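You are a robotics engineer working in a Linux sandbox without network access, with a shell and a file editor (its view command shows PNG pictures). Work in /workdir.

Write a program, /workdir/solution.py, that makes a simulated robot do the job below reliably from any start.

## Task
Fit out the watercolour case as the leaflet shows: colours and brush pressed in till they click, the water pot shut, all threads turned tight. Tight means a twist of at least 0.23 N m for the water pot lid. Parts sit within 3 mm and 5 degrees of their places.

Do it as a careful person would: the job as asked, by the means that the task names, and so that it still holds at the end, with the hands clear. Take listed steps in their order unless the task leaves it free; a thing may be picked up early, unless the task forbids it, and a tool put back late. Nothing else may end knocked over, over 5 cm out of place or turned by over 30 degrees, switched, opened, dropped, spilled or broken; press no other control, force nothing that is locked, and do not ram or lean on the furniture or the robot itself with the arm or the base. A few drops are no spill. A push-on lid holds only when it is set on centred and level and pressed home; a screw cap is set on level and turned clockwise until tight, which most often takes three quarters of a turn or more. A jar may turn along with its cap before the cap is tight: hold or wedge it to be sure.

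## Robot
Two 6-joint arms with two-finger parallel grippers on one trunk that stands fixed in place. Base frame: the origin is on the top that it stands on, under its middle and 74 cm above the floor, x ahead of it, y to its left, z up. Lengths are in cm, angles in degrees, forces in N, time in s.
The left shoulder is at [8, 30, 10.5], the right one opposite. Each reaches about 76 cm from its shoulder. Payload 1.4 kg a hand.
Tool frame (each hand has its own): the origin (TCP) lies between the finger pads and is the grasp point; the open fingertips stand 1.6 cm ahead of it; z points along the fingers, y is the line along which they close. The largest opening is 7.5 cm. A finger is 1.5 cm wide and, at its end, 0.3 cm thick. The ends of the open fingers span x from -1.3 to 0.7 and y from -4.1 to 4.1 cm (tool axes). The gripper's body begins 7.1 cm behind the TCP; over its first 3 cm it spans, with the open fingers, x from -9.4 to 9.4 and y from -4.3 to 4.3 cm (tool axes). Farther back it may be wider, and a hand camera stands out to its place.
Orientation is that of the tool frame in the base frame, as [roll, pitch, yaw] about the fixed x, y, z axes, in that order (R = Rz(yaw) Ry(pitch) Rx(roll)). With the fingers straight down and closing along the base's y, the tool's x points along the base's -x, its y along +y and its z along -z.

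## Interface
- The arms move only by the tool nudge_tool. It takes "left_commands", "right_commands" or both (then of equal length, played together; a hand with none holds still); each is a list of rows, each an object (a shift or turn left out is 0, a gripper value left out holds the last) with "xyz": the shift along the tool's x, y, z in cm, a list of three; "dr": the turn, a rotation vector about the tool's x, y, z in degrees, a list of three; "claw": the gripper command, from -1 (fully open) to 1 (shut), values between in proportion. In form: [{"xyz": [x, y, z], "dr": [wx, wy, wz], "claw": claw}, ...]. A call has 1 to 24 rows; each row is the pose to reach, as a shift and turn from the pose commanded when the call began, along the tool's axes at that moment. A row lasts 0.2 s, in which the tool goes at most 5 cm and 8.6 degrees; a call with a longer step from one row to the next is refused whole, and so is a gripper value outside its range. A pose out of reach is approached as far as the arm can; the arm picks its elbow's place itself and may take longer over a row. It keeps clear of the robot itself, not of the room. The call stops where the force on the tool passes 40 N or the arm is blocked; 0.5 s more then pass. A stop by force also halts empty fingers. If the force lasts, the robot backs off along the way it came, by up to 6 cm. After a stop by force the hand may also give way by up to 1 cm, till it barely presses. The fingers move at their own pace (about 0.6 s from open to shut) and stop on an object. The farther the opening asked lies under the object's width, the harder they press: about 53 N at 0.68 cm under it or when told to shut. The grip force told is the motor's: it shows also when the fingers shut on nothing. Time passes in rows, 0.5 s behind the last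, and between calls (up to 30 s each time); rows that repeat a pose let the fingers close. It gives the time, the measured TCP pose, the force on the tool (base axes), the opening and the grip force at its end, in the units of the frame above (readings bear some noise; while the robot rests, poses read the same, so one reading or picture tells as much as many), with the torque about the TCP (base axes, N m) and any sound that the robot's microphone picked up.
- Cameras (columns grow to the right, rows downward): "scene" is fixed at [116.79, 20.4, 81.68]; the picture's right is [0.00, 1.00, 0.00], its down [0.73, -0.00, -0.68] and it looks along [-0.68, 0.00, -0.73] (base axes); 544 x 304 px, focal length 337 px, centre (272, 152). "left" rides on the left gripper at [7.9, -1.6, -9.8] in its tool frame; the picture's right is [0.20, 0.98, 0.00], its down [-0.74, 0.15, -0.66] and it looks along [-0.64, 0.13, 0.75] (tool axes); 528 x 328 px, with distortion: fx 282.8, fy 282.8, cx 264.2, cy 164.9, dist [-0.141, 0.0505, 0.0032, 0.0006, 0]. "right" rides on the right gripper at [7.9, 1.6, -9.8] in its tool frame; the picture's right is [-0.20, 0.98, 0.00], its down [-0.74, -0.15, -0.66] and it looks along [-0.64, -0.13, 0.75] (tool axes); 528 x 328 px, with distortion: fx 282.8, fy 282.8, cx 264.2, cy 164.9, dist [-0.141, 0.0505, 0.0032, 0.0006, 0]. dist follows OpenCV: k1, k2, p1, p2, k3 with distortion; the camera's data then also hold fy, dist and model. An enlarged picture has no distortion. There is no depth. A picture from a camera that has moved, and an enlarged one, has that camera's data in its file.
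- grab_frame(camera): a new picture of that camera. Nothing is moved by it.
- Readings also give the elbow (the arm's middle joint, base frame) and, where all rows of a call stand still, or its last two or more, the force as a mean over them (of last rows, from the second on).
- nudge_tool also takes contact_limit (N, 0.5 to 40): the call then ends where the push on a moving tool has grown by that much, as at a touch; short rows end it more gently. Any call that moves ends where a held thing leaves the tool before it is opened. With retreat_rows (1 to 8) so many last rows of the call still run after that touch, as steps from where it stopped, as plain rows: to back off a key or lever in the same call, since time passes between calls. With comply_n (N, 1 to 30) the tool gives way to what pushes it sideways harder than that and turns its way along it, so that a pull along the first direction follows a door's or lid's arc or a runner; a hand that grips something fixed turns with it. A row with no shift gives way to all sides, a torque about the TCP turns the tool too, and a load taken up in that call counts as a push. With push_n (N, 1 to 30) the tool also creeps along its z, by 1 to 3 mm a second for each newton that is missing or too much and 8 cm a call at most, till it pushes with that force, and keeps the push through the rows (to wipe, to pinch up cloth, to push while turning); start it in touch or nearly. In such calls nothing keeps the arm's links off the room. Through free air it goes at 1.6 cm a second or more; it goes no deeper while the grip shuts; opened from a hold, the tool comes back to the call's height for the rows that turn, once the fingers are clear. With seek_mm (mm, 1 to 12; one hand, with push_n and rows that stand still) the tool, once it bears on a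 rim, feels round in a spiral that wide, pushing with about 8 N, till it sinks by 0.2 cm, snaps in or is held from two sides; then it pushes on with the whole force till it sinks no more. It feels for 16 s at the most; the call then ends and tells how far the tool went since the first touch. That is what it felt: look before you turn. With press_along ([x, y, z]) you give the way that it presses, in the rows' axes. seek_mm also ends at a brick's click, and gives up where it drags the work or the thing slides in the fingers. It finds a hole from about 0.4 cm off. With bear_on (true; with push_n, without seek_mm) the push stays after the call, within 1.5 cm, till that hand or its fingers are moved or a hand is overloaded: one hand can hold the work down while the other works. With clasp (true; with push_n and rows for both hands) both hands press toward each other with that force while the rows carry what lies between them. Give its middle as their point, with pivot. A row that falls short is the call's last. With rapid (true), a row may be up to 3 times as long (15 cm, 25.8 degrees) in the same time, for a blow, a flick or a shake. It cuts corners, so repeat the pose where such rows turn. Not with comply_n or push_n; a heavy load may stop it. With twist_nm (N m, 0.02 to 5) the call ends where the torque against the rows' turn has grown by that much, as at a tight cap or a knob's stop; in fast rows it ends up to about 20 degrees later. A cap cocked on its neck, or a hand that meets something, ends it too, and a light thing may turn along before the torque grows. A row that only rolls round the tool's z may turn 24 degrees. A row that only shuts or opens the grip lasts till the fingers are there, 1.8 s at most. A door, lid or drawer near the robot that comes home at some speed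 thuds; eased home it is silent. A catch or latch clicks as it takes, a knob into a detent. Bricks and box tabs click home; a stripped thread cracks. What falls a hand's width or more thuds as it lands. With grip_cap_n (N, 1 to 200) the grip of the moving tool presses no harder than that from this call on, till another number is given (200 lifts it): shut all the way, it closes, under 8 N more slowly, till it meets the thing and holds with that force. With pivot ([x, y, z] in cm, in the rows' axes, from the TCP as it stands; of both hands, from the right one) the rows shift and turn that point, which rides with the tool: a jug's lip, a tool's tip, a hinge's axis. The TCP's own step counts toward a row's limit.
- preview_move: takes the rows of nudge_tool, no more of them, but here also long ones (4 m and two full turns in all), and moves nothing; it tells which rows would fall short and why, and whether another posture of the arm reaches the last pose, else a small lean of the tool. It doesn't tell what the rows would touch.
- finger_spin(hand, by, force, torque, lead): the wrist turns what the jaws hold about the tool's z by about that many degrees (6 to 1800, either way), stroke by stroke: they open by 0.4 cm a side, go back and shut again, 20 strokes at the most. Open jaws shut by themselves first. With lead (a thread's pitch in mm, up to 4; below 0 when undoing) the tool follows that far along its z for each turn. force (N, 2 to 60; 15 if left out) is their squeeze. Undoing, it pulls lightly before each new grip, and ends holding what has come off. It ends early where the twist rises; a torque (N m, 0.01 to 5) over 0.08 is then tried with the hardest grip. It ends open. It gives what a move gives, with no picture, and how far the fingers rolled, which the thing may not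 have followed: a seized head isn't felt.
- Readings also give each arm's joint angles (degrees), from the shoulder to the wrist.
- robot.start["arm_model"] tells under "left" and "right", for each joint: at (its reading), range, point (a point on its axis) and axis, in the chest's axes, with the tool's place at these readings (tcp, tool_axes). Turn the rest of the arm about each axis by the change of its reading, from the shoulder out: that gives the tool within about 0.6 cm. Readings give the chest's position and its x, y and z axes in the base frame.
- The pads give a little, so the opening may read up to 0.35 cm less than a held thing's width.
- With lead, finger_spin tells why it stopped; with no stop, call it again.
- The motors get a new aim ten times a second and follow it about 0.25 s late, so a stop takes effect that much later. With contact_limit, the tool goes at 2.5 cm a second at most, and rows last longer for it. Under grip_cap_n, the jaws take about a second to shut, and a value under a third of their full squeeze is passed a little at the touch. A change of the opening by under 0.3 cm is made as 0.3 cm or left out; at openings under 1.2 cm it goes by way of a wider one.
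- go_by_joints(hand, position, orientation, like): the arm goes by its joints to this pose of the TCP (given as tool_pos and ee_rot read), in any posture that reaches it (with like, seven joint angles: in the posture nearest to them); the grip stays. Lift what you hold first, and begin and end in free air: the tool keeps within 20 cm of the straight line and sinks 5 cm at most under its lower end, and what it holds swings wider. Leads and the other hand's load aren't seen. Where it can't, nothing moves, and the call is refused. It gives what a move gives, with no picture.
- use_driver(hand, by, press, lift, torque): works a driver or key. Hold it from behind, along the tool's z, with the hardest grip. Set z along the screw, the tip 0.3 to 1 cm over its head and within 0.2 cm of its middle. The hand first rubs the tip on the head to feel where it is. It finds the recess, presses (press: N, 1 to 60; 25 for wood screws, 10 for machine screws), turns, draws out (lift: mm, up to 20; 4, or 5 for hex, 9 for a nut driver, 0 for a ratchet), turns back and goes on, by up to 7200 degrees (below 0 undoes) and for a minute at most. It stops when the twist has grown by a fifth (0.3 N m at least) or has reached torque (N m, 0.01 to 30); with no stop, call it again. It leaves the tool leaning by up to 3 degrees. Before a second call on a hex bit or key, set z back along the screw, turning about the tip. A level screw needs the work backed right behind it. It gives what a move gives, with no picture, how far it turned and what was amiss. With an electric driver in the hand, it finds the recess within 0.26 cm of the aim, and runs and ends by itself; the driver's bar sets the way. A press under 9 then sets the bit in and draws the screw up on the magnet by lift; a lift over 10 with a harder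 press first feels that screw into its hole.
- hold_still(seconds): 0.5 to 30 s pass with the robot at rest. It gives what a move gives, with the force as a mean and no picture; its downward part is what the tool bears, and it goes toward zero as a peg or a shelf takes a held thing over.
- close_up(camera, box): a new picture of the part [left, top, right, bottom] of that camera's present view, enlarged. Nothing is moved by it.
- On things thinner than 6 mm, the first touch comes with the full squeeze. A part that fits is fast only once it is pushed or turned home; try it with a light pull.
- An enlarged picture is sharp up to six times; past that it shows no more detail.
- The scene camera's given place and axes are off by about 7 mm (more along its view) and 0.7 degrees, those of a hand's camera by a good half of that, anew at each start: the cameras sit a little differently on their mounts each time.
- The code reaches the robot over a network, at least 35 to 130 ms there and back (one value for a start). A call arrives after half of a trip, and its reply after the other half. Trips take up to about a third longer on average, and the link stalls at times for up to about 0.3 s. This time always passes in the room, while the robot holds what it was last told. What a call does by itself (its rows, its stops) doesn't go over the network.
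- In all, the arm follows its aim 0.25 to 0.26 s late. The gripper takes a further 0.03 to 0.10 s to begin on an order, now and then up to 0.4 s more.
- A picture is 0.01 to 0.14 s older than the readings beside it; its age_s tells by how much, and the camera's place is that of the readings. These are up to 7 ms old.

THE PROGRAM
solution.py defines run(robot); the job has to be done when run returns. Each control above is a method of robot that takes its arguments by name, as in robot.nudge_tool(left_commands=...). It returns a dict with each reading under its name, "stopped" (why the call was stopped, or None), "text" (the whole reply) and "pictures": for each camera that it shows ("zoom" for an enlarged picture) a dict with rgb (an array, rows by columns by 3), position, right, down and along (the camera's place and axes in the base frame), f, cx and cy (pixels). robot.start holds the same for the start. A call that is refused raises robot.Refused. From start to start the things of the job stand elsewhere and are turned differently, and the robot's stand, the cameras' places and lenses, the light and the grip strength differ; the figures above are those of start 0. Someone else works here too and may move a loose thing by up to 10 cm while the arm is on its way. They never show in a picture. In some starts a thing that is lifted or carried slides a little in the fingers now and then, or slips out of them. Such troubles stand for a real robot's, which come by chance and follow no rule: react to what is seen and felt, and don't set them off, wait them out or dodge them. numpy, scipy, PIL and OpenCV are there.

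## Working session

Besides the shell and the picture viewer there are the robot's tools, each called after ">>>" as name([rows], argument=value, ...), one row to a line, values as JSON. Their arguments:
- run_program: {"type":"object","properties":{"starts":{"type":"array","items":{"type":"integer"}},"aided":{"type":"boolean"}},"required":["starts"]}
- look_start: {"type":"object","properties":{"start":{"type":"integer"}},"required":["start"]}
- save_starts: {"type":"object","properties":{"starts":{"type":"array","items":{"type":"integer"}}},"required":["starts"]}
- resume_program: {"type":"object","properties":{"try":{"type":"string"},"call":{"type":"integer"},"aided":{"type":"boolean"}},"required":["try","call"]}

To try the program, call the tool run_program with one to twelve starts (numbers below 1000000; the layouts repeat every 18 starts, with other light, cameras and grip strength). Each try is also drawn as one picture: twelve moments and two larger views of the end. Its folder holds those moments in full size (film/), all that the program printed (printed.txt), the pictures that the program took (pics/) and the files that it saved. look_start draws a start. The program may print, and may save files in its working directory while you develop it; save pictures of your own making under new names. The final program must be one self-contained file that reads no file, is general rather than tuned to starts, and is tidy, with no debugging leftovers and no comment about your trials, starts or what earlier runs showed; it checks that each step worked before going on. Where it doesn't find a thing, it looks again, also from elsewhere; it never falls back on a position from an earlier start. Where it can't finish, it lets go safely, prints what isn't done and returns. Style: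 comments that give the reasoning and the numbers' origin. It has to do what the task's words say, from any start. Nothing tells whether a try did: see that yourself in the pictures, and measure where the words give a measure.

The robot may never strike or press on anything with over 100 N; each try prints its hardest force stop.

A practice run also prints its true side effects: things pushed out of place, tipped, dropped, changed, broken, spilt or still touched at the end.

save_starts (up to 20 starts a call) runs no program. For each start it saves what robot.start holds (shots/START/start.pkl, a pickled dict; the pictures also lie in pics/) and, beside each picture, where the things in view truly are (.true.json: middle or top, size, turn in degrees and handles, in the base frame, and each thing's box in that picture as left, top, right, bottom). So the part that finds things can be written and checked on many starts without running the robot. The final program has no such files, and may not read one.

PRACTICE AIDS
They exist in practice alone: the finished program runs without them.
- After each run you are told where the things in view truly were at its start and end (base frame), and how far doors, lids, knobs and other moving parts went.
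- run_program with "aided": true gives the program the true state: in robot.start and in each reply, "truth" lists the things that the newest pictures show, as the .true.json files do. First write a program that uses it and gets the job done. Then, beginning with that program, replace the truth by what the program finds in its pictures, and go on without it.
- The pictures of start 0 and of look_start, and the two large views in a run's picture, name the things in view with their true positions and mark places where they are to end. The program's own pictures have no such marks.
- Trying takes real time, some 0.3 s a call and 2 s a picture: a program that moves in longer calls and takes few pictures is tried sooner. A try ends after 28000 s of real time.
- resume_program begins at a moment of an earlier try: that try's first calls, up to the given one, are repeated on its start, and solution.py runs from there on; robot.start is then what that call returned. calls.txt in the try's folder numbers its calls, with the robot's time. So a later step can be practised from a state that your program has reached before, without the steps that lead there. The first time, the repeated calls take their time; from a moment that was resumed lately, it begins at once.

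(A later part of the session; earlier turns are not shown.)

```bash
cd /workdir && cat src/h_job.py
```

```text
# ======================================================================================
# Taking things and setting them down
# ======================================================================================

def grasp(azimuth, tilt, height):
    """Tool poses in a thing's frame: the pads on its middle, the fingertips this high over its foot."""
    T = tool(np.zeros(3), azimuth, tilt)
    lowest = (carry(T, FINGER[:, :3])[..., 2] - FINGER[:, 3]).min(-1)
    T[..., :3, 3] = -carry(T, [0, 0, 0.95])
    T[..., 2, 3] = height - lowest
    return T


def grasps_of(name):
    """The ways to grip a thing: tool poses in its frame, and its width between the fingers."""
    tilts = np.arange(-25, 56, 5)
    if name in COLOURS:
        # A block goes 0.5 cm into its well, and the fingertips have to stay clear of the board.
        azimuth, tilt = grid([0, 90, 180, 270], tilts)
        return grasp(azimuth, tilt, 0.9), np.where(azimuth % 180, BLOCK[0], BLOCK[1])
    if name == "brush":
        azimuth, tilt = grid([0, 180], tilts)
        return grasp(azimuth, tilt, 0.12), 0 * tilt + 2 * BRUSH_RADIUS
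    azimuth, tilt = grid(np.arange(0, 360, 15), tilts)
    if name == "pot":
        return grasp(azimuth, tilt, 2.0), 0 * tilt + 2 * POT_RADIUS
    return grasp(azimuth, tilt, HEIGHTS[name] - LID_HEIGHT + 0.3), 0 * tilt + 2 * LID_RADIUS


def touches(point, azimuth, tilt, roll):
    """Tool poses in which the shut fingertips rest on a point."""
    T = tool(np.zeros(3), azimuth, tilt, roll)
    tips = carry(T, [[x, y, 1.45] for x in (-0.35, 0.55) for y in (-0.25, 0.25)])
    T[..., :3, 3] = point - np.concatenate([tips[..., :2].mean(-2), tips[..., 2:].min(-2)], -1)
    return T


def tilt_of(T):
    return lean_of(T @ pose(FINGERS_DOWN))


class Handler(World):
    OPEN, RELEASE = 1.6, 0.7  # how much wider than a thing the fingers are to take it, and to let go
    RISE = 4.0  # the height over a grasp from which the camera sees the thing out of the fingers' shade
    # Strokes that draw a thing nearer: how far the fingertips reach past its far edge, and lengths.
    # On a block's top they slip about as easily as it slides, and it tips if they get near its front.
    HOOKS, NUDGES = ((1.5, [4, 8, 12]), (1.0, [4, 8, 12]), (0.5, [3])), ((-0.5, [1.5]), (-1.1, [1.0]))

    def __init__(self, robot):
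        super().__init__(robot)
        self.width, self.refused = 0.0, []  # what the fingers read on the thing; tool poses that didn't work
        self.leaflet_moved = False

    def costs(self, poses, opening, without):
        """How awkward it is to bring the tool down to these poses; infinite where it can't be done."""
        Q = inverse(self.hand.base, np.array([poses, shifted(poses, self.RISE * UP)]))
        room = self.hand.room(Q).min(0)
        fine, coarse = np.full((2, len(poses)), -1.0)
        space = self.space(opening, without, loaded=False)
        fine[room > 2], coarse[room > 2] = np.minimum(*(space.gaps(q[room > 2]) for q in Q))
        cost = (np.maximum(1 - room / 20, 0) ** 2 * 3 + np.maximum(1 - coarse / 3, 0) ** 2 * 4
                + np.maximum(1 - fine / 0.7, 0) * 2 + (tilt_of(poses) / 35) ** 2
                + np.maximum(Q[0, :, 2] / 20 - 6, 0) ** 2)  # an elbow folded past 120 degrees brings the hand near the body
        refused = np.zeros(len(poses), bool)
        for T in self.refused:
            refused |= (norm(poses[:, :3, 3] - T[:3, 3], axis=1) < 1) & (norm(poses[:, :3, :3] - T[:3, :3], axis=(1, 2)) < 0.3)
        return np.where((fine > 0.1) & (coarse > 0.5) & ~refused, cost, np.inf)

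    def plan(self, name, goals, steepest=90):
        """The best grasp with which a thing can be taken and also set down at one of the goals."""
        G, widths = grasps_of(name)
        cost = np.full(len(G), np.inf)
        for width in set(widths):
            ways = np.flatnonzero((widths == width) & (tilt_of(G) <= steepest))
            pick = self.costs(self.things[name] @ G[ways], width + self.OPEN, [name])
            # A round thing can be set down turned any way, so the two best azimuths of each tilt will do.
            order = np.argsort(pick)[:np.isfinite(pick).sum()]
            rank = np.tril(np.isclose(*np.meshgrid(G[ways[order], 2, 0], G[ways[order], 2, 0]))).sum(1)
            ways, pick = ways[order[rank <= 2]], pick[order[rank <= 2]]
            if len(ways):
                place = self.costs((goals @ G[ways, None]).reshape(-1, 4, 4), width + self.RELEASE, [name])
                cost[ways] = pick + 1.5 * place.reshape(len(ways), -1).min(1)
        return (G[cost.argmin()], widths[cost.argmin()]) if cost.min() < np.inf else None

    def best_goal(self, goals, steepest=90):
        """The goal that the thing in the hand is set down at most easily, if any."""
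        poses = goals @ inv(self.in_hand)
        cost = self.costs(poses, self.hand.opening + self.RELEASE, [self.held]) + np.where(tilt_of(poses) > steepest + 4, np.inf, 0)
        cost += 0.02 * norm(poses[:, :3, 3] - self.hand.pose[:3, 3], axis=1)
        return cost.argmin() if cost.min() < np.inf else None

    def free_spots(self, name, radius=4.5):
        """Poses on the bare table, with that much room, where the hand can reach straight down."""
        waist = WAIST[self.hand.side] * [1, 1, 0]
        out, angle = grid(np.arange(22, 41, 3), np.arange(-110, 111, 6))
        spots = waist + out[:, None] * heading(angle)
        spots = spots[self.over_table(spots) > 2.5]
        reach = 9.5 if name == "brush" else 0
        obstacles = self.space(without=[name]).obstacles + [MAST] + sum(COLUMNS.values(), [])
        room = np.min([distance(spots + 0.5 * UP, o) for o in obstacles], axis=0) - reach
        ease = np.minimum(room, radius + 2) - 0.1 * np.abs(norm(spots - waist, axis=1) - 31)
        chosen = []
        for k in np.argsort(-ease):
            if room[k] > min(radius, room.max() - 1) and all(norm(spots[k] - p) > 5 for p in chosen):
                chosen.append(spots[k])
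        return np.array([level(x, y, 0, yaw) for x, y, _ in chosen[:8] for yaw in range(0, 360, 30)])

    def hover(self, T):
        """Go to the place above a pose; tells whether the robot will let the tool down from there."""
        self.travel(inverse(self.hand.base, shifted(T, self.RISE * UP)))
        if self.hand.reaches(np.array([shifted(T, self.RISE * UP), T])):
            return True
        self.refused.append(T)
        return False

    def refind(self, name):
        """Find a thing precisely, in a new picture; tells whether it is where it was thought to be."""
        before = self.things[name]
        self.look()
        if name not in self.seen:
            view, spread = self.view, (1, 1, 0, 0, 0, 6)
            fit = (fit_block(view, before, spread, 10) if name in COLOURS else fit_brush(view, before, spread, 10)
                   if name == "brush" else fit_round(view, before, name, spread, 10))
            self.things[name] = before
            least = 0.3 if name == "brush" else 0.5  # a third of the brush may lie outside the picture
            if fit.share < least or name in COLOURS and COLOURS[paint_of(view, fit.T).argmin()] != name:
                self.search(name)
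                return False
            self.things[name] = fit.T
        # Of the poses that look alike, keep the one that the grasp was planned for.
        after = self.things[name]
        turn = yaw_of(after) - yaw_of(before)
        turn = wrap(turn, 180) if name in COLOURS else wrap(turn) if name == "brush" else 0
        self.things[name] = after @ level(0, 0, 0, yaw_of(before) + turn - yaw_of(after))
        return norm(after[:3, 3] - before[:3, 3]) < 1.2 and abs(turn) < 8

    def approach(self, name, G):
        """Find a thing precisely and hover over the tool pose G of its frame; tells whether all is as planned."""
        top = carry(self.things[name], UP * HEIGHTS[name])
        sight = carry(self.things[name] @ G, CAMERA_IN_TOOL[self.hand.side]) + self.RISE * UP - top
        if sight[2] > 0.5 * norm(sight):
            return self.hover(self.things[name] @ G) and self.refind(name)
        # From a hand that leans far the camera only grazes the table, so look from higher up first.
        return self.face(top) and self.refind(name) and self.hover(self.things[name] @ G)

    def pick(self, name, G, width):
        hand = self.hand
        hand.grip = 1 - (width + self.OPEN) / 3.75
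        if not self.approach(name, G):
            return
        T = self.things[name] @ G
        if self.costs(T[None], width + self.OPEN, [name])[0] == np.inf:
            return
        if hand.settle(shifted(T, min(HEIGHTS[name], 3.0) * UP), 0.2) > 0.6 or hand.settle(T, 0.18) > 0.6:
            self.refused.append(T)
            raise Trouble(f"the fingers don't get round the {name}")
        hand.set_opening(0)
        if not -0.45 < hand.opening - width < 0.25:
            hand.set_opening(width + self.OPEN)
            if name == "brush" and self.things[name][2, 3] < BOARD[2]:  # one picture hardly tells whether it lies on its rest or on the table
                self.brush_height = self.things[name][2, 3] = REST_HEIGHT - self.brush_height
            raise Trouble(f"the grip missed the {name}")
        # The closing fingers have squared it and drawn it to their middle.
        off = untwist(inv(G) @ inv(self.things.pop(name)) @ hand.pose)
        self.held, self.in_hand, self.width = name, inv(G @ twist(off * [1, 0, 1, 0, 1, 0])), hand.opening
        if name == "brush":
            self.brush_height = 0.0
        self.rise()

    def rise(self, by=RISE):
        self.hand.move(shifted(self.hand.pose, by * UP))

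    def let_go(self):
        name, hand = self.held, self.hand
        self.things[name], self.held = hand.pose @ self.in_hand, None
        hand.set_opening(hand.opening + 0.15 + self.RELEASE)
        self.rise()

    def still_held(self):
        """Whether the fingers still read the thing's width; if not, note where it was lost."""
        if self.held and self.hand.opening < self.width - 0.6:
            self.lost_at[self.held], self.held = self.hand.pose[:3, 3] * [1, 1, 0], None
        return self.held is not None

    def see_load(self, view):
        """Things slide in the fingers at times."""
        name = self.held
        if not self.still_held():
            raise Trouble(f"the {name} has slipped out")
        if name == "brush":
            # The end of its red handle, the last five points of the outline, shows how far it has slid.
            fit = fit_brush(view, self.hand.pose @ self.in_hand, (0.7, 0.05, 0.1, 0, 3, 0.7), 30)
            if fit.share > 0.3 and fit.agree[-5:].sum() >= 2:
                self.in_hand = inv(self.hand.pose) @ fit.T
        else:
            in_hand, strength = find_in_hand(view, self.hand.pose, name, self.in_hand)
            if strength > 0.35:
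                self.in_hand = in_hand

    def set_down(self, spots):
        """Set the thing in the hand on the table, at one of these poses. If it sits so askew that
        the hand can't bring it down level, it is set on an edge, and falls flat."""
        name, hand = self.held, self.hand
        for lean in (0, 0, 0, 10, 20, 30, 45):
            goals = (spots[:, None] @ [twist([0, 0, 2 * np.sin(np.radians(lean)), *(angle * self.in_hand[1, :3])])
                                       for angle in {lean, -lean}]).reshape(-1, 4, 4)
            k = self.best_goal(shifted(goals, 0.4 * UP))  # the fingers may have gripped it quite low
            if k is not None and self.hover(goals[k] @ inv(self.in_hand)):
                self.look()
                self.see_load(self.view)
                if self.best_goal(shifted(goals[k:k + 1], 0.4 * UP)) is not None:
                    hand.settle(shifted(goals[k] @ inv(self.in_hand), 0.8 * UP), 0.3)
                    hand.follow(hand.line(shifted(goals[k] @ inv(self.in_hand), -0.15 * UP)), 0.15)
                    self.let_go()
                    self.things[name] = upright(self.things[name])
                    return
        raise Trouble(f"no place to set the {name} down")

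    def plan_drag(self, name, strokes):
        """How to draw a thing that can't be gripped to a better place: a tool pose in which the back
        of the shut fingers lies over its far edge, and the shift. None if there is no way."""
        waist, at = WAIST[self.hand.side], self.things[name][:3, 3]
        obstacles = self.space(without=[name]).obstacles + [MAST] + sum(COLUMNS.values(), [])
        aslant, tilt, roll = grid(np.arange(-30, 31, 7.5), [0, 10, 20, 30, 36, 42, *range(48, 73, 3)], [-90, 90])
        slope = np.tan(np.radians(79 - tilt))  # of their back: the fingers thicken by 11 degrees
        for past, lengths in strokes if name != "brush" else ():
            sink = np.clip(past * slope, 0, HEIGHTS[name] - 0.6)
            # Its way has to be bare, and to end nearer to where the arm works best, 35 cm out.
            length, angle = grid(lengths, bearing(at - waist) + np.arange(0, 360, 10))
            shifts = -length[:, None] * heading(angle)
            ways = at + 0.5 * UP + shifts[:, None] * np.linspace(0.25, 1, 8)[:, None]
            room = np.min([distance(ways, o) for o in obstacles], axis=0)
            gain = abs(norm((at - waist)[:2]) - 35) - np.abs(norm((at + shifts - waist)[:, :2], axis=1) - 35)
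            gain += 2 * (np.minimum(room[:, -1], 4) - min(4, *(distance(at + 0.5 * UP, o) for o in obstacles)))
            fair = (room.min(1) > 2.4) & (self.over_table(at + shifts) > -1) & (gain > 0.3 * length)
            for k in np.flatnonzero(fair)[np.argsort(-gain[fair])]:
                # The point that will meet the edge lies in line with the thing's middle.
                edge = LID_RADIUS if name in ROUND else np.abs(heading(angle[k] - yaw_of(self.things[name]))) @ BLOCK / 2
                meets = at + HEIGHTS[name] * UP + np.outer(edge + past - sink / slope, heading(angle[k]))
                tips = meets + sink[:, None] * (heading(angle[k] + aslant) / slope[:, None] - UP)
                T = touches(tips, angle[k] + aslant, tilt, roll)
                cost = self.costs(T, 0, [name]) + (aslant / 15) ** 2
                for part in (0.25, 0.5, 0.75, 1):
                    cost[cost < np.inf] += self.costs(shifted(T[cost < np.inf], part * shifts[k]), 0, [name]) / 2
                if cost.min() < np.inf:
                    return T[cost.argmin()], shifts[k]
        return None

    def drag(self, name, T, shift):
        hand, at = self.hand, self.things[name][:3, 3]
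        hand.grip = 1
        if self.approach(name, inv(self.things[name]) @ T):
            T = shifted(T, self.things[name][:3, 3] - at)
            hand.settle(shifted(T, 1.6 * UP), 0.25)
            # Where the fingertips can't get far below the edge, they have to bear on it.
            press = np.interp(carry(T, [0, 0, 1.45])[2], [0.9, 1.7], [0, 3])
            hand.follow(hand.line(T), 0.15, press)
            hand.follow(inverse(hand.base, between(T, shifted(T, shift), np.linspace(0.05, 1, 20))), 0.25, press)
            self.things[name] = shifted(self.things[name], shift)
            self.rise()

    def within_reach(self, name, strokes, without=()):
        """Whether a thing could be gripped or drawn if those others were not there."""
        things, self.things = self.things, {n: T for n, T in self.things.items() if n not in without}
        try:
            return bool(self.plan(name, self.free_spots(name)) or self.plan_drag(name, strokes))
        finally:
            self.things = things

    def ease_leaflet_back(self):
        """Slide the leaflet's near end back, by the foot of its board. It turns about a point some
        22 cm past its middle, so 6 cm there turn it by 8 degrees and shift its middle by 3 cm."""
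        hand, leaflet = self.hand, self.things["leaflet"]
        end = np.sign(carry(inv(leaflet), WAIST[hand.side])[0])
        inset, aslant, tilt, roll = grid([2, 4, 6], np.arange(-90, 91, 15), [0, 10, 20, 30], [-90, 0, 90, 180])
        starts = np.c_[end * (LEAFLET[0] / 2 - inset), 0 * inset - 2.6, 0 * inset + 1]
        T, shift = leaflet @ touches(starts, 90 + aslant, tilt, roll), 8.4 * leaflet[:3, 1]
        cost = self.costs(T, 0, []) + self.costs(shifted(T, shift), 0, ["leaflet"]) + 0.3 * inset
        hand.grip = 1
        if cost.min() == np.inf or not self.hover(T[cost.argmin()]):
            raise Trouble("the leaflet is in the way")
        hand.settle(T[cost.argmin()], 0.3)
        self.leaflet_moved = True
        self.things["leaflet"] = leaflet @ level(-22 * end, 0, 0, 8 * end) @ level(22 * end, 0)
        hand.move(shifted(T[cost.argmin()], shift), 0.2)
        hand.move(shifted(hand.pose, self.RISE * UP - 0.4 * shift))
        self.see_leaflet()

    def put_aside(self, name, away_from):
        """Move a thing to a free spot, 15 cm from that point if there is one."""
        def spots():
            spots = self.free_spots(name)
            away = norm(spots[:, :3, 3] - away_from, axis=1)
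            return spots[away > min(15, away.max() - 1)]

        self.fetch(name, spots)
        self.set_down(spots())

    def bring_within_reach(self, name):
        """Do one thing toward gripping what can't be gripped now: draw it nearer, or clear the way."""
        if plan := self.plan_drag(name, self.HOOKS):
            return self.drag(name, *plan)
        if self.face(self.things[name][:3, 3]) and not self.refind(name):
            return None  # it lies elsewhere, so plan anew
        at = self.things[name][:3, 3]
        near = {n: norm(T[:3, 3] - at) for n, T in self.things.items() if n in LOOSE and n not in {name, *self.seated}}
        near = sorted((n for n in near if near[n] < 20), key=near.get)
        movable = [n for n in near if n != "brush" and self.within_reach(n, self.HOOKS)]
        for strokes in (self.HOOKS, self.NUDGES):
            if plan := self.plan_drag(name, strokes):
                return self.drag(name, *plan)
            if movable and self.within_reach(name, strokes, near):
                return self.put_aside(next((n for n in movable if self.within_reach(name, strokes, [n])), movable[0]), at)
        if self.leaflet_moved or not self.within_reach(name, self.HOOKS + self.NUDGES, near + ["leaflet"]):
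            raise Trouble(f"the {name} is out of reach")
        return self.ease_leaflet_back()

    def fetch(self, name, goals, steepest=90):
        """Get a thing into the hand such that it can be set at one of the poses that goals() gives,
        by way of the table if need be; gives that goal's number."""
        regrips = 0
        for _ in range(14):
            if self.held:
                k = self.best_goal(goals(), steepest) if self.held == name else None
                if k is not None:
                    return k
                if (regrips := regrips + 1) > 3:
                    break
                self.set_down(self.free_spots(self.held))
            if name not in self.things:
                self.search(name)
            if plan := self.plan(name, goals(), steepest) or self.plan(name, self.free_spots(name)):
                self.pick(name, *plan)
            else:
                self.bring_within_reach(name)
        raise Trouble(f"the {name} can't be taken")
```

```bash
cd /workdir && cat src/g_world.py
```

```text
# ======================================================================================
# Knowing where things are
# ======================================================================================

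TUCKED = np.array([0, -20, 108, 80, 0, 0])  # a posture with the hand 18 cm out from the waist and as high


class World:
    """The robot's hands, and the poses of the things by their names."""

    def __init__(self, robot):
        self.robot = Link(robot)
        self.hands = {side: Hand(self.robot, side) for side in MIRROR}
        self.hand, self.other = self.hands.values()
        self.things, self.doubts, self.lost_at = {}, {}, {}
        self.brush_height = REST_HEIGHT  # till it has been taken off its rest
        self.round = ["lid", "pot"]  # till they make up the shut pot
        self.seated = set()  # what is in its place in the case
        self.held, self.in_hand = None, None  # the name of what the hand holds, and its pose in the tool frame
        self.view, self.seen = None, set()  # the hand's last picture, and the parts in it
        self.scene_error, self.table = np.eye(4), None

    # ---------------------------------------------------------------- moving about

    @contextlib.contextmanager
    def other_hand(self):
        """Work with the other hand for a while."""
        self.hand, self.other, held, self.held = self.other, self.hand, self.held, None
        try:
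            yield self.hand
        finally:
            self.hand, self.other, self.held = self.other, self.hand, held

    def space(self, opening=None, without=(), loaded=True):
        obstacles = [s for name, T in self.things.items() if name not in without for s in solids_of(name, T)]
        load = None
        if self.held and loaded:
            load = balls_of(self.held)
            load[:, :3] = carry(self.in_hand, load[:, :3])
        return Space(self.hand, self.hand.opening if opening is None else opening, obstacles,
                     None if "other arm" in without else self.other, load)

    def travel(self, q, margin=2.0):
        """Go to a posture by a clear way."""
        if leeway(q) < 0:
            raise Trouble("a place is out of the arm's reach")
        if self.hand.follow(self.space().route(self.hand.q, q, margin)):
            raise Trouble("the arm was stopped: " + self.hand.reply["stopped"])
        self.hand.learn()

    def tuck(self):
        """Fold the arm up, and turn it off the case if it is near."""
        hand = self.hand
        Q = TUCKED + np.outer(np.arange(-110, 111, 10), np.eye(6)[0])
        beside = self.things["case"][:3, 3] + [0, -10 * np.sign(WAIST[hand.side][1]), 0]
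        away = norm((forward(hand.base, Q)[:, :3, 3] - beside)[:, :2], axis=1)
        cost = 0.1 * np.abs(Q[:, 0] - hand.q[0]) + 10 * np.maximum(4 - self.space().gap(Q), 0) - np.minimum(away, 32)
        self.travel(Q[cost.argmin()], 3.0)

    def lookouts(self, point, distances, margin):
        """Clear postures that have the point in the camera's view, and how slantwise (degrees)."""
        hand = self.hand
        a, t, d = grid(np.arange(-100, 101, 25), [-20, 0, 15, 30, 45], distances)
        turn, tilt, roll, distance = np.c_[[a, t, 0 * a, d], grid([-15, 0, 15], [30, 45, 60], [-90, -60, 60, 90], distances)]
        T = tool(np.zeros(3), bearing(point - WAIST[hand.side]) + turn, tilt, roll)
        # This line of sight passes over the fingertips and lies in the picture's upper half.
        sight = np.array([-0.39, -0.1 * MIRROR[hand.side], 0.92])
        T[:, :3, 3] = point - (T[:, :3, :3] @ (CAMERA_IN_TOOL[hand.side] + distance[:, None] * sight)[..., None])[..., 0]
        Q, slant = inverse(hand.base, T), np.degrees(np.arccos(-(T[:, :3, :3] @ sight)[:, 2]))
        good = (hand.room(Q) > 6) & (self.space().gap(Q) > margin)
        return Q[good], slant[good]

    def face(self, point, distances=(20, 26, 32), avoid=()):
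        """Go to a handy posture, unlike those to avoid, that has a point in view; tells whether there is one."""
        for margin, reach in ((2.5, distances), (1.0, (*distances, 38, 46))):
            Q, slant = self.lookouts(point, reach, margin)
            if len(Q):
                eyes = carry(forward(self.hand.base, Q), CAMERA_IN_TOOL[self.hand.side])
                cost = np.abs(slant - 20) + 0.1 * norm(Q - self.hand.q, axis=1) + norm(eyes - point, axis=1)
                for q in avoid:
                    cost += np.maximum(60 - norm(Q - q, axis=1), 0)
                self.travel(Q[cost.argmin()])
                return True
        return False

    # ---------------------------------------------------------------- looking

    def hidden_from(self, view):
        """A test whether a point is out of the view's sight, or in a place where no loose part
        can be: the leaflet and the case's wells carry pictures of the parts."""
        screen, board = (solids_of(name, self.things[name])[0] for name in ("leaflet", "case"))

        def hidden(point):
            sight = np.linspace(point, view.eye, int(min(norm(view.eye - point), 200)) + 2)
            return (distance(sight, screen).min() < -1 or distance(point * [1, 1, 0], board) < 0.3
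                    or norm(point - WAIST[self.hand.side]) > 90)
        return hidden

    def lost_on_case(self, view):
        """The lost parts that a view shows on the case. Only their size in a near picture tells the
        blocks' height, and sets them apart from the wells' labels, which seem to lie under the table."""
        lost, board = self.lost_at.keys() - self.seated, solids_of("case", self.things["case"])[0]

        def elsewhere(point):
            return distance(point * [1, 1, 0], board) > 1.5

        found = find_blocks(view, lambda p: elsewhere(p) or norm(p - view.eye) > 38, True) if lost & set(COLOURS) else []
        found += find_brush(view, elsewhere, BRUSH_SEAT[2]) if "brush" in lost else []
        return [(name, T, misfit + 1) for name, T, misfit in found if name in lost and T[2, 3] > 0.4]

    def note(self, views):
        """Note the loose parts that the views show; gives their names."""
        found, seen = [], set()
        for view in views:
            hidden = self.hidden_from(view)
            for name, T, misfit in (find_blocks(view, hidden) + find_round(view, hidden, self.round, self.things)
                                    + find_brush(view, hidden, self.brush_height) + self.lost_on_case(view)):
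                # Mistakes come with few pixels to the cm, from afar or aslant: 1 at 20 cm, 3 at 45.
                sight = view.eye - T[:3, 3]
                if name in self.things and norm(self.things[name][:2, 3] - T[:2, 3]) < 2.1:
                    misfit = min(misfit, 0.5)  # two sightings agree on it
                found.append((misfit + 10 * norm(sight) / sight[2] / view.scale(T[:3, 3]), name, T))
        for doubt, name, T in sorted(found, key=lambda f: f[0]):
            # A sighting replaces what was known of that part and of that spot, unless it is much the poorer.
            old = [n for n in LOOSE if n in self.things and (n == name or norm(self.things[n][:2, 3] - T[:2, 3]) < 2.1)]
            if name != self.held and not {name, *old} & (seen | self.seated) and all(doubt < self.doubts.get(n, 9) + 0.7 for n in old):
                for other in old:
                    del self.things[other]
                self.things[name], self.doubts[name] = T, doubt
                seen.add(name)
        if "brush" in seen and self.brush_height:
            self.things["rest"] = upright(self.things["brush"])
        return seen

    def look(self):
        """Take a picture with the hand, and note the parts in it."""
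        self.view = self.hand.look()
        self.seen = self.note([self.view])

    def search(self, name, *instead):
        """Look for a part, till it or one of the others shows: where it was last, with the fixed
        camera, then all round with the hand."""
        def missing():
            return self.things.keys().isdisjoint({name, *instead})

        if name in self.things:
            self.lost_at[name] = self.things.pop(name)[:3, 3] * [1, 1, 0]
        near = self.lost_at.get(name, self.things["case"][:3, 3])
        far = 44 if name == "brush" else 33  # the whole of it has to be in the picture
        if name in self.lost_at and self.face(near + UP, (far - 5, far)):
            self.look()
        if missing():
            self.note(self.scene_tiles(self.scene_view()))
        # The parts lie within 50 cm of the case, in front of the leaflet.
        spots = around(self.things["case"], 48, 8)[:, :3, 3] + UP
        away = norm(spots - WAIST[self.hand.side], axis=1)
        spots = spots[(away > 12) & (away < 78) & (spots[:, 0] > 3) & (norm(spots - self.things["case"][:3, 3], axis=1) < 50)
                      & (carry(inv(self.things["leaflet"]), spots)[:, 1] < 6)
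                      & (self.over_table(spots) > -14)]
        while missing() and len(spots):
            k = norm(spots - near, axis=1).argmin()
            spot, spots = spots[k], np.delete(spots, k, 0)
            if self.face(spot, (far - 5, far)):
                self.look()
                open_view = self.view.pixels(spots)[:, 1] < 0.55 * self.view.size[1]  # the fingers hide the lower part
                spots = spots[~(self.view.shows(spots, 45) & open_view & (norm(spots - self.view.eye, axis=1) < far + 9))]
        if missing():
            raise Trouble(f"the {name} is nowhere to be seen")

    def move_case(self, T):
        for name in self.things.keys() & self.seated:
            self.things[name] = T @ inv(self.things["case"]) @ self.things[name]
        self.things["case"] = T

    def see_case(self, view):
        """Note the case's pose from a close view; tells whether that worked."""
        wells, sizes = well_colours(self.seated)
        case, score = find_case(view, self.things["case"], 1.2, 2.5, self.seated)
        anywhere, best = find_case(view, self.things["case"], 12, 30, self.seated)
        moved = best > max(score + 1, 3)
        case = anywhere if moved else self.things["case"]
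        shown = view.shows(carry(case, wells), 8)
        if shown.sum() < 2:
            return False
        fit = fit_patches(view, case, wells[shown], sizes[shown], (0.5, 0.5, 0.12, 0.3, 0.3, 2), 9 if moved else 7)
        if fit.agree.sum() < 30:
            return False
        self.move_case(fit.T)
        return True

    def look_at_case(self):
        """Find the case from above, and with the fixed camera if it is no longer there."""
        tried = []
        for _ in range(3):
            self.move_case(upright(self.things["case"]))
            if self.face(carry(self.things["case"], WELLS["pink"]), (24, 30), tried) and self.see_case(self.hand.look()):
                return
            tried.append(self.hand.q)
            case, score = find_case(self.scene_view(), self.things["case"], 20, 45, self.seated)
            if score > 2.4:
                self.move_case(case)
        raise Trouble("the case is not found")

    def see_leaflet(self):
        """Find the leaflet anew, with the hand's camera and the fixed one."""
        views = []
        if self.face(carry(self.things["leaflet"], [0, 4, 8]), (32, 40)):
            views.append(self.hand.look())
        leaflet, match = find_leaflet(views + [self.scene_view()], around(self.things["leaflet"], 6, 1, 15, 3))
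        if match > 0.4:
            self.things["leaflet"] = leaflet

    def scene_view(self, box=None):
        """The fixed camera's picture, or an enlarged part of it, with the arms marked."""
        view = View(self.robot.close_up(camera="scene", box=[int(v) for v in box])["pictures"]["zoom"] if box is not None
                    else self.robot.grab_frame(camera="scene")["pictures"]["scene"])
        view.T = self.scene_error @ view.T
        for hand in self.hands.values():
            view.block(*arm_balls(hand.base, hand.q, hand_balls(hand.side, hand.opening)))
        return view

    def scene_tiles(self, scene):
        """Enlarged pictures, at 8 pixels per cm, of what the arm can reach; they overlap."""
        size = scene.size * min(scene.scale(self.things["case"][:3, 3]) / 8, 0.6)
        counts = np.ceil((scene.size - 0.2 * size) / (0.8 * size)).astype(int)
        tiles = []
        for corner in itertools.product(*(np.linspace(0, s, n) for s, n in zip(scene.size - size, counts))):
            spots = scene.on_plane(corner + size * np.array(grid([0.2, 0.5, 0.8], [0.2, 0.5, 0.8])).T, 0)
            if ((norm(spots - WAIST[self.hand.side], axis=1) < 75) & (spots[:, 0] > 8)).any():
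                tiles.append(self.scene_view([*corner, *(corner + size)]))
        return tiles

    # ---------------------------------------------------------------- the start

    def sight_of_case(self, view, guess):
        """The case's pose in the frame of a camera that is not calibrated yet, or None. Each degree
        that it looks higher than is read distorts a slanting view by 3 %, so try several."""
        read, tries = view.T, []
        across = heading(bearing(guess[:3, 3] - view.eye) + 90)
        for nod in range(-8, 9, 2):
            view.T = twist([*view.eye, *(nod * across)]) @ pose(read[:3, :3])
            tries.append((*find_case(view, guess, 14, 30, self.seated), view.T))
        case, score, view.T = max(tries, key=lambda t: t[1])
        fit = fit_patches(view, case, *well_colours(self.seated), (1.5, 1.5, 1.5, 5, 5, 5), 9)
        # From afar only a third of the thin rims may show, but all the colours; chance gives under 1.
        return inv(view.T) @ fit.T if score * fit.share > 1.8 else None

    def calibrate(self):
        """Look at the case from postures that differ as much as they can, and fit the arm's errors
        such that all pictures agree on a case that lies on the table. Gives the pictures, and the
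        case's first and last pose in this arm's map."""
        hand, last = self.hand, self.things["case"]
        for distances, steepest in (((20, 24, 28), 48), ((22, 28, 36, 44), 62)):
            Q, slant = self.lookouts(carry(last, np.mean(list(WELLS.values()), axis=0)), distances, 3.5)
            Q, weight = Q[slant < steepest], np.array([2, 2, 2, 1, 1, 0.5])
            if len(Q) >= 20:
                break
        if len(Q) < 7:
            raise Trouble("no room to look at the case")
        chosen = [Q[norm(Q - np.median(Q, axis=0), axis=1).argmin()]]
        while len(chosen) < min(len(Q), 12):
            chosen.append(Q[norm((Q[:, None] - np.array(chosen)) * weight, axis=2).min(1).argmax()])
        sights, views, spare, chosen, split = [], [], chosen[7:], chosen[:7], 0
        while len(sights) < 7 + 2 * (split > 0) and chosen + spare and (sights or len(chosen) > 2):
            pool = chosen or spare
            self.travel(pool.pop(norm(np.array(pool) - hand.q, axis=1).argmin() if sights else 0), 3.0)
            self.robot.hold_still(seconds=0.5)  # till the errors are known, the moves can't be paced by them
            view = hand.look()
            if (case := self.sight_of_case(view, last)) is not None:
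                sights.append((hand.read, hand.sense, case))
                views.append(view)
                # Someone may move the case meanwhile: try that between any two of the pictures.
                _, split, hand.errors, first, last = min(
                    (hand.fit(sights, split) for split in range(len(sights))), key=lambda f: f[0])
        if len(sights) < 5:
            raise Trouble("the hand's camera does not find the case")
        for view, (read, sense, _) in zip(views, sights):
            view.T = hand.camera(hand.errors, read, sense)
        return views, first, last

    def survey(self):
        """Find the things with the fixed camera, then with the arm that is nearer to the case."""
        self.scene_error = np.eye(4)
        scene = self.scene_view()
        # The camera's mount is off; the foot plates show by what angle.
        right, down = np.degrees(find_foot_plates(scene) / scene.f)
        self.scene_error = scene.T @ twist([0, 0, 0, down, -right, 0]) @ inv(scene.T)
        scene.T = self.scene_error @ scene.T
        case = find_case(scene, level(35, 0), 50, 180)[0]
        self.hand, self.other = sorted(self.hands.values(), key=lambda h: norm(case[:3, 3] - WAIST[h.side]))
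        # The leaflet stands about 24 cm behind the case; only if it isn't there, search the whole table.
        leaflet, match = find_leaflet([scene], around(case @ level(5, 24), 16, 2, 30, 6))
        if match < 0.4:
            leaflet = find_leaflet([scene], around(level(35, 0), 54, 3, 180, 12))[0]
        self.things = {"case": case, "leaflet": leaflet}
        self.note(self.scene_tiles(scene))
        with self.other_hand():
            self.tuck()
        views, first, self.things["case"] = self.calibrate()
        # The fixed camera is off by more than the hand's, unless the case was moved in between.
        if norm(first[:3, 3] - case[:3, 3]) < 2.5:
            shift = pose(p=first[:3, 3] - case[:3, 3])
            self.things.update({name: shift @ T for name, T in self.things.items() if name != "case"})
            self.scene_error, scene.T = shift @ self.scene_error, shift @ scene.T
        # The arms have moved, so the fixed camera now sees other parts of the leaflet.
        self.things["leaflet"] = find_leaflet([scene, self.scene_view()], around(self.things["leaflet"], 10, 2, 18, 6))[0]
        self.note(views)
        self.outline_table()
        for name in COLOURS + ["brush"] + self.round:
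            if name not in self.things:
                with contextlib.suppress(Trouble):
                    self.search(name)
        self.outline_table()

    def over_table(self, points):
        """How far points lie inside the known part of the table."""
        return np.array([cv2.pointPolygonTest(self.table, plain(p[:2]), True) for p in points])

    def outline_table(self):
        """The table's edges are not known, but between the things that stand on it there is table."""
        corners = np.array(grid([-0.5, 0.5], [-0.5, 0.5], [0])).T
        self.table = cv2.convexHull(np.concatenate(
            [[T[:3, 3] for T in self.things.values()], carry(self.things["case"], corners * BOARD)]
            + [at + corners * [*FOOT_PLATE, 0] for at in WAIST.values()])[:, :2].astype(np.float32))
```

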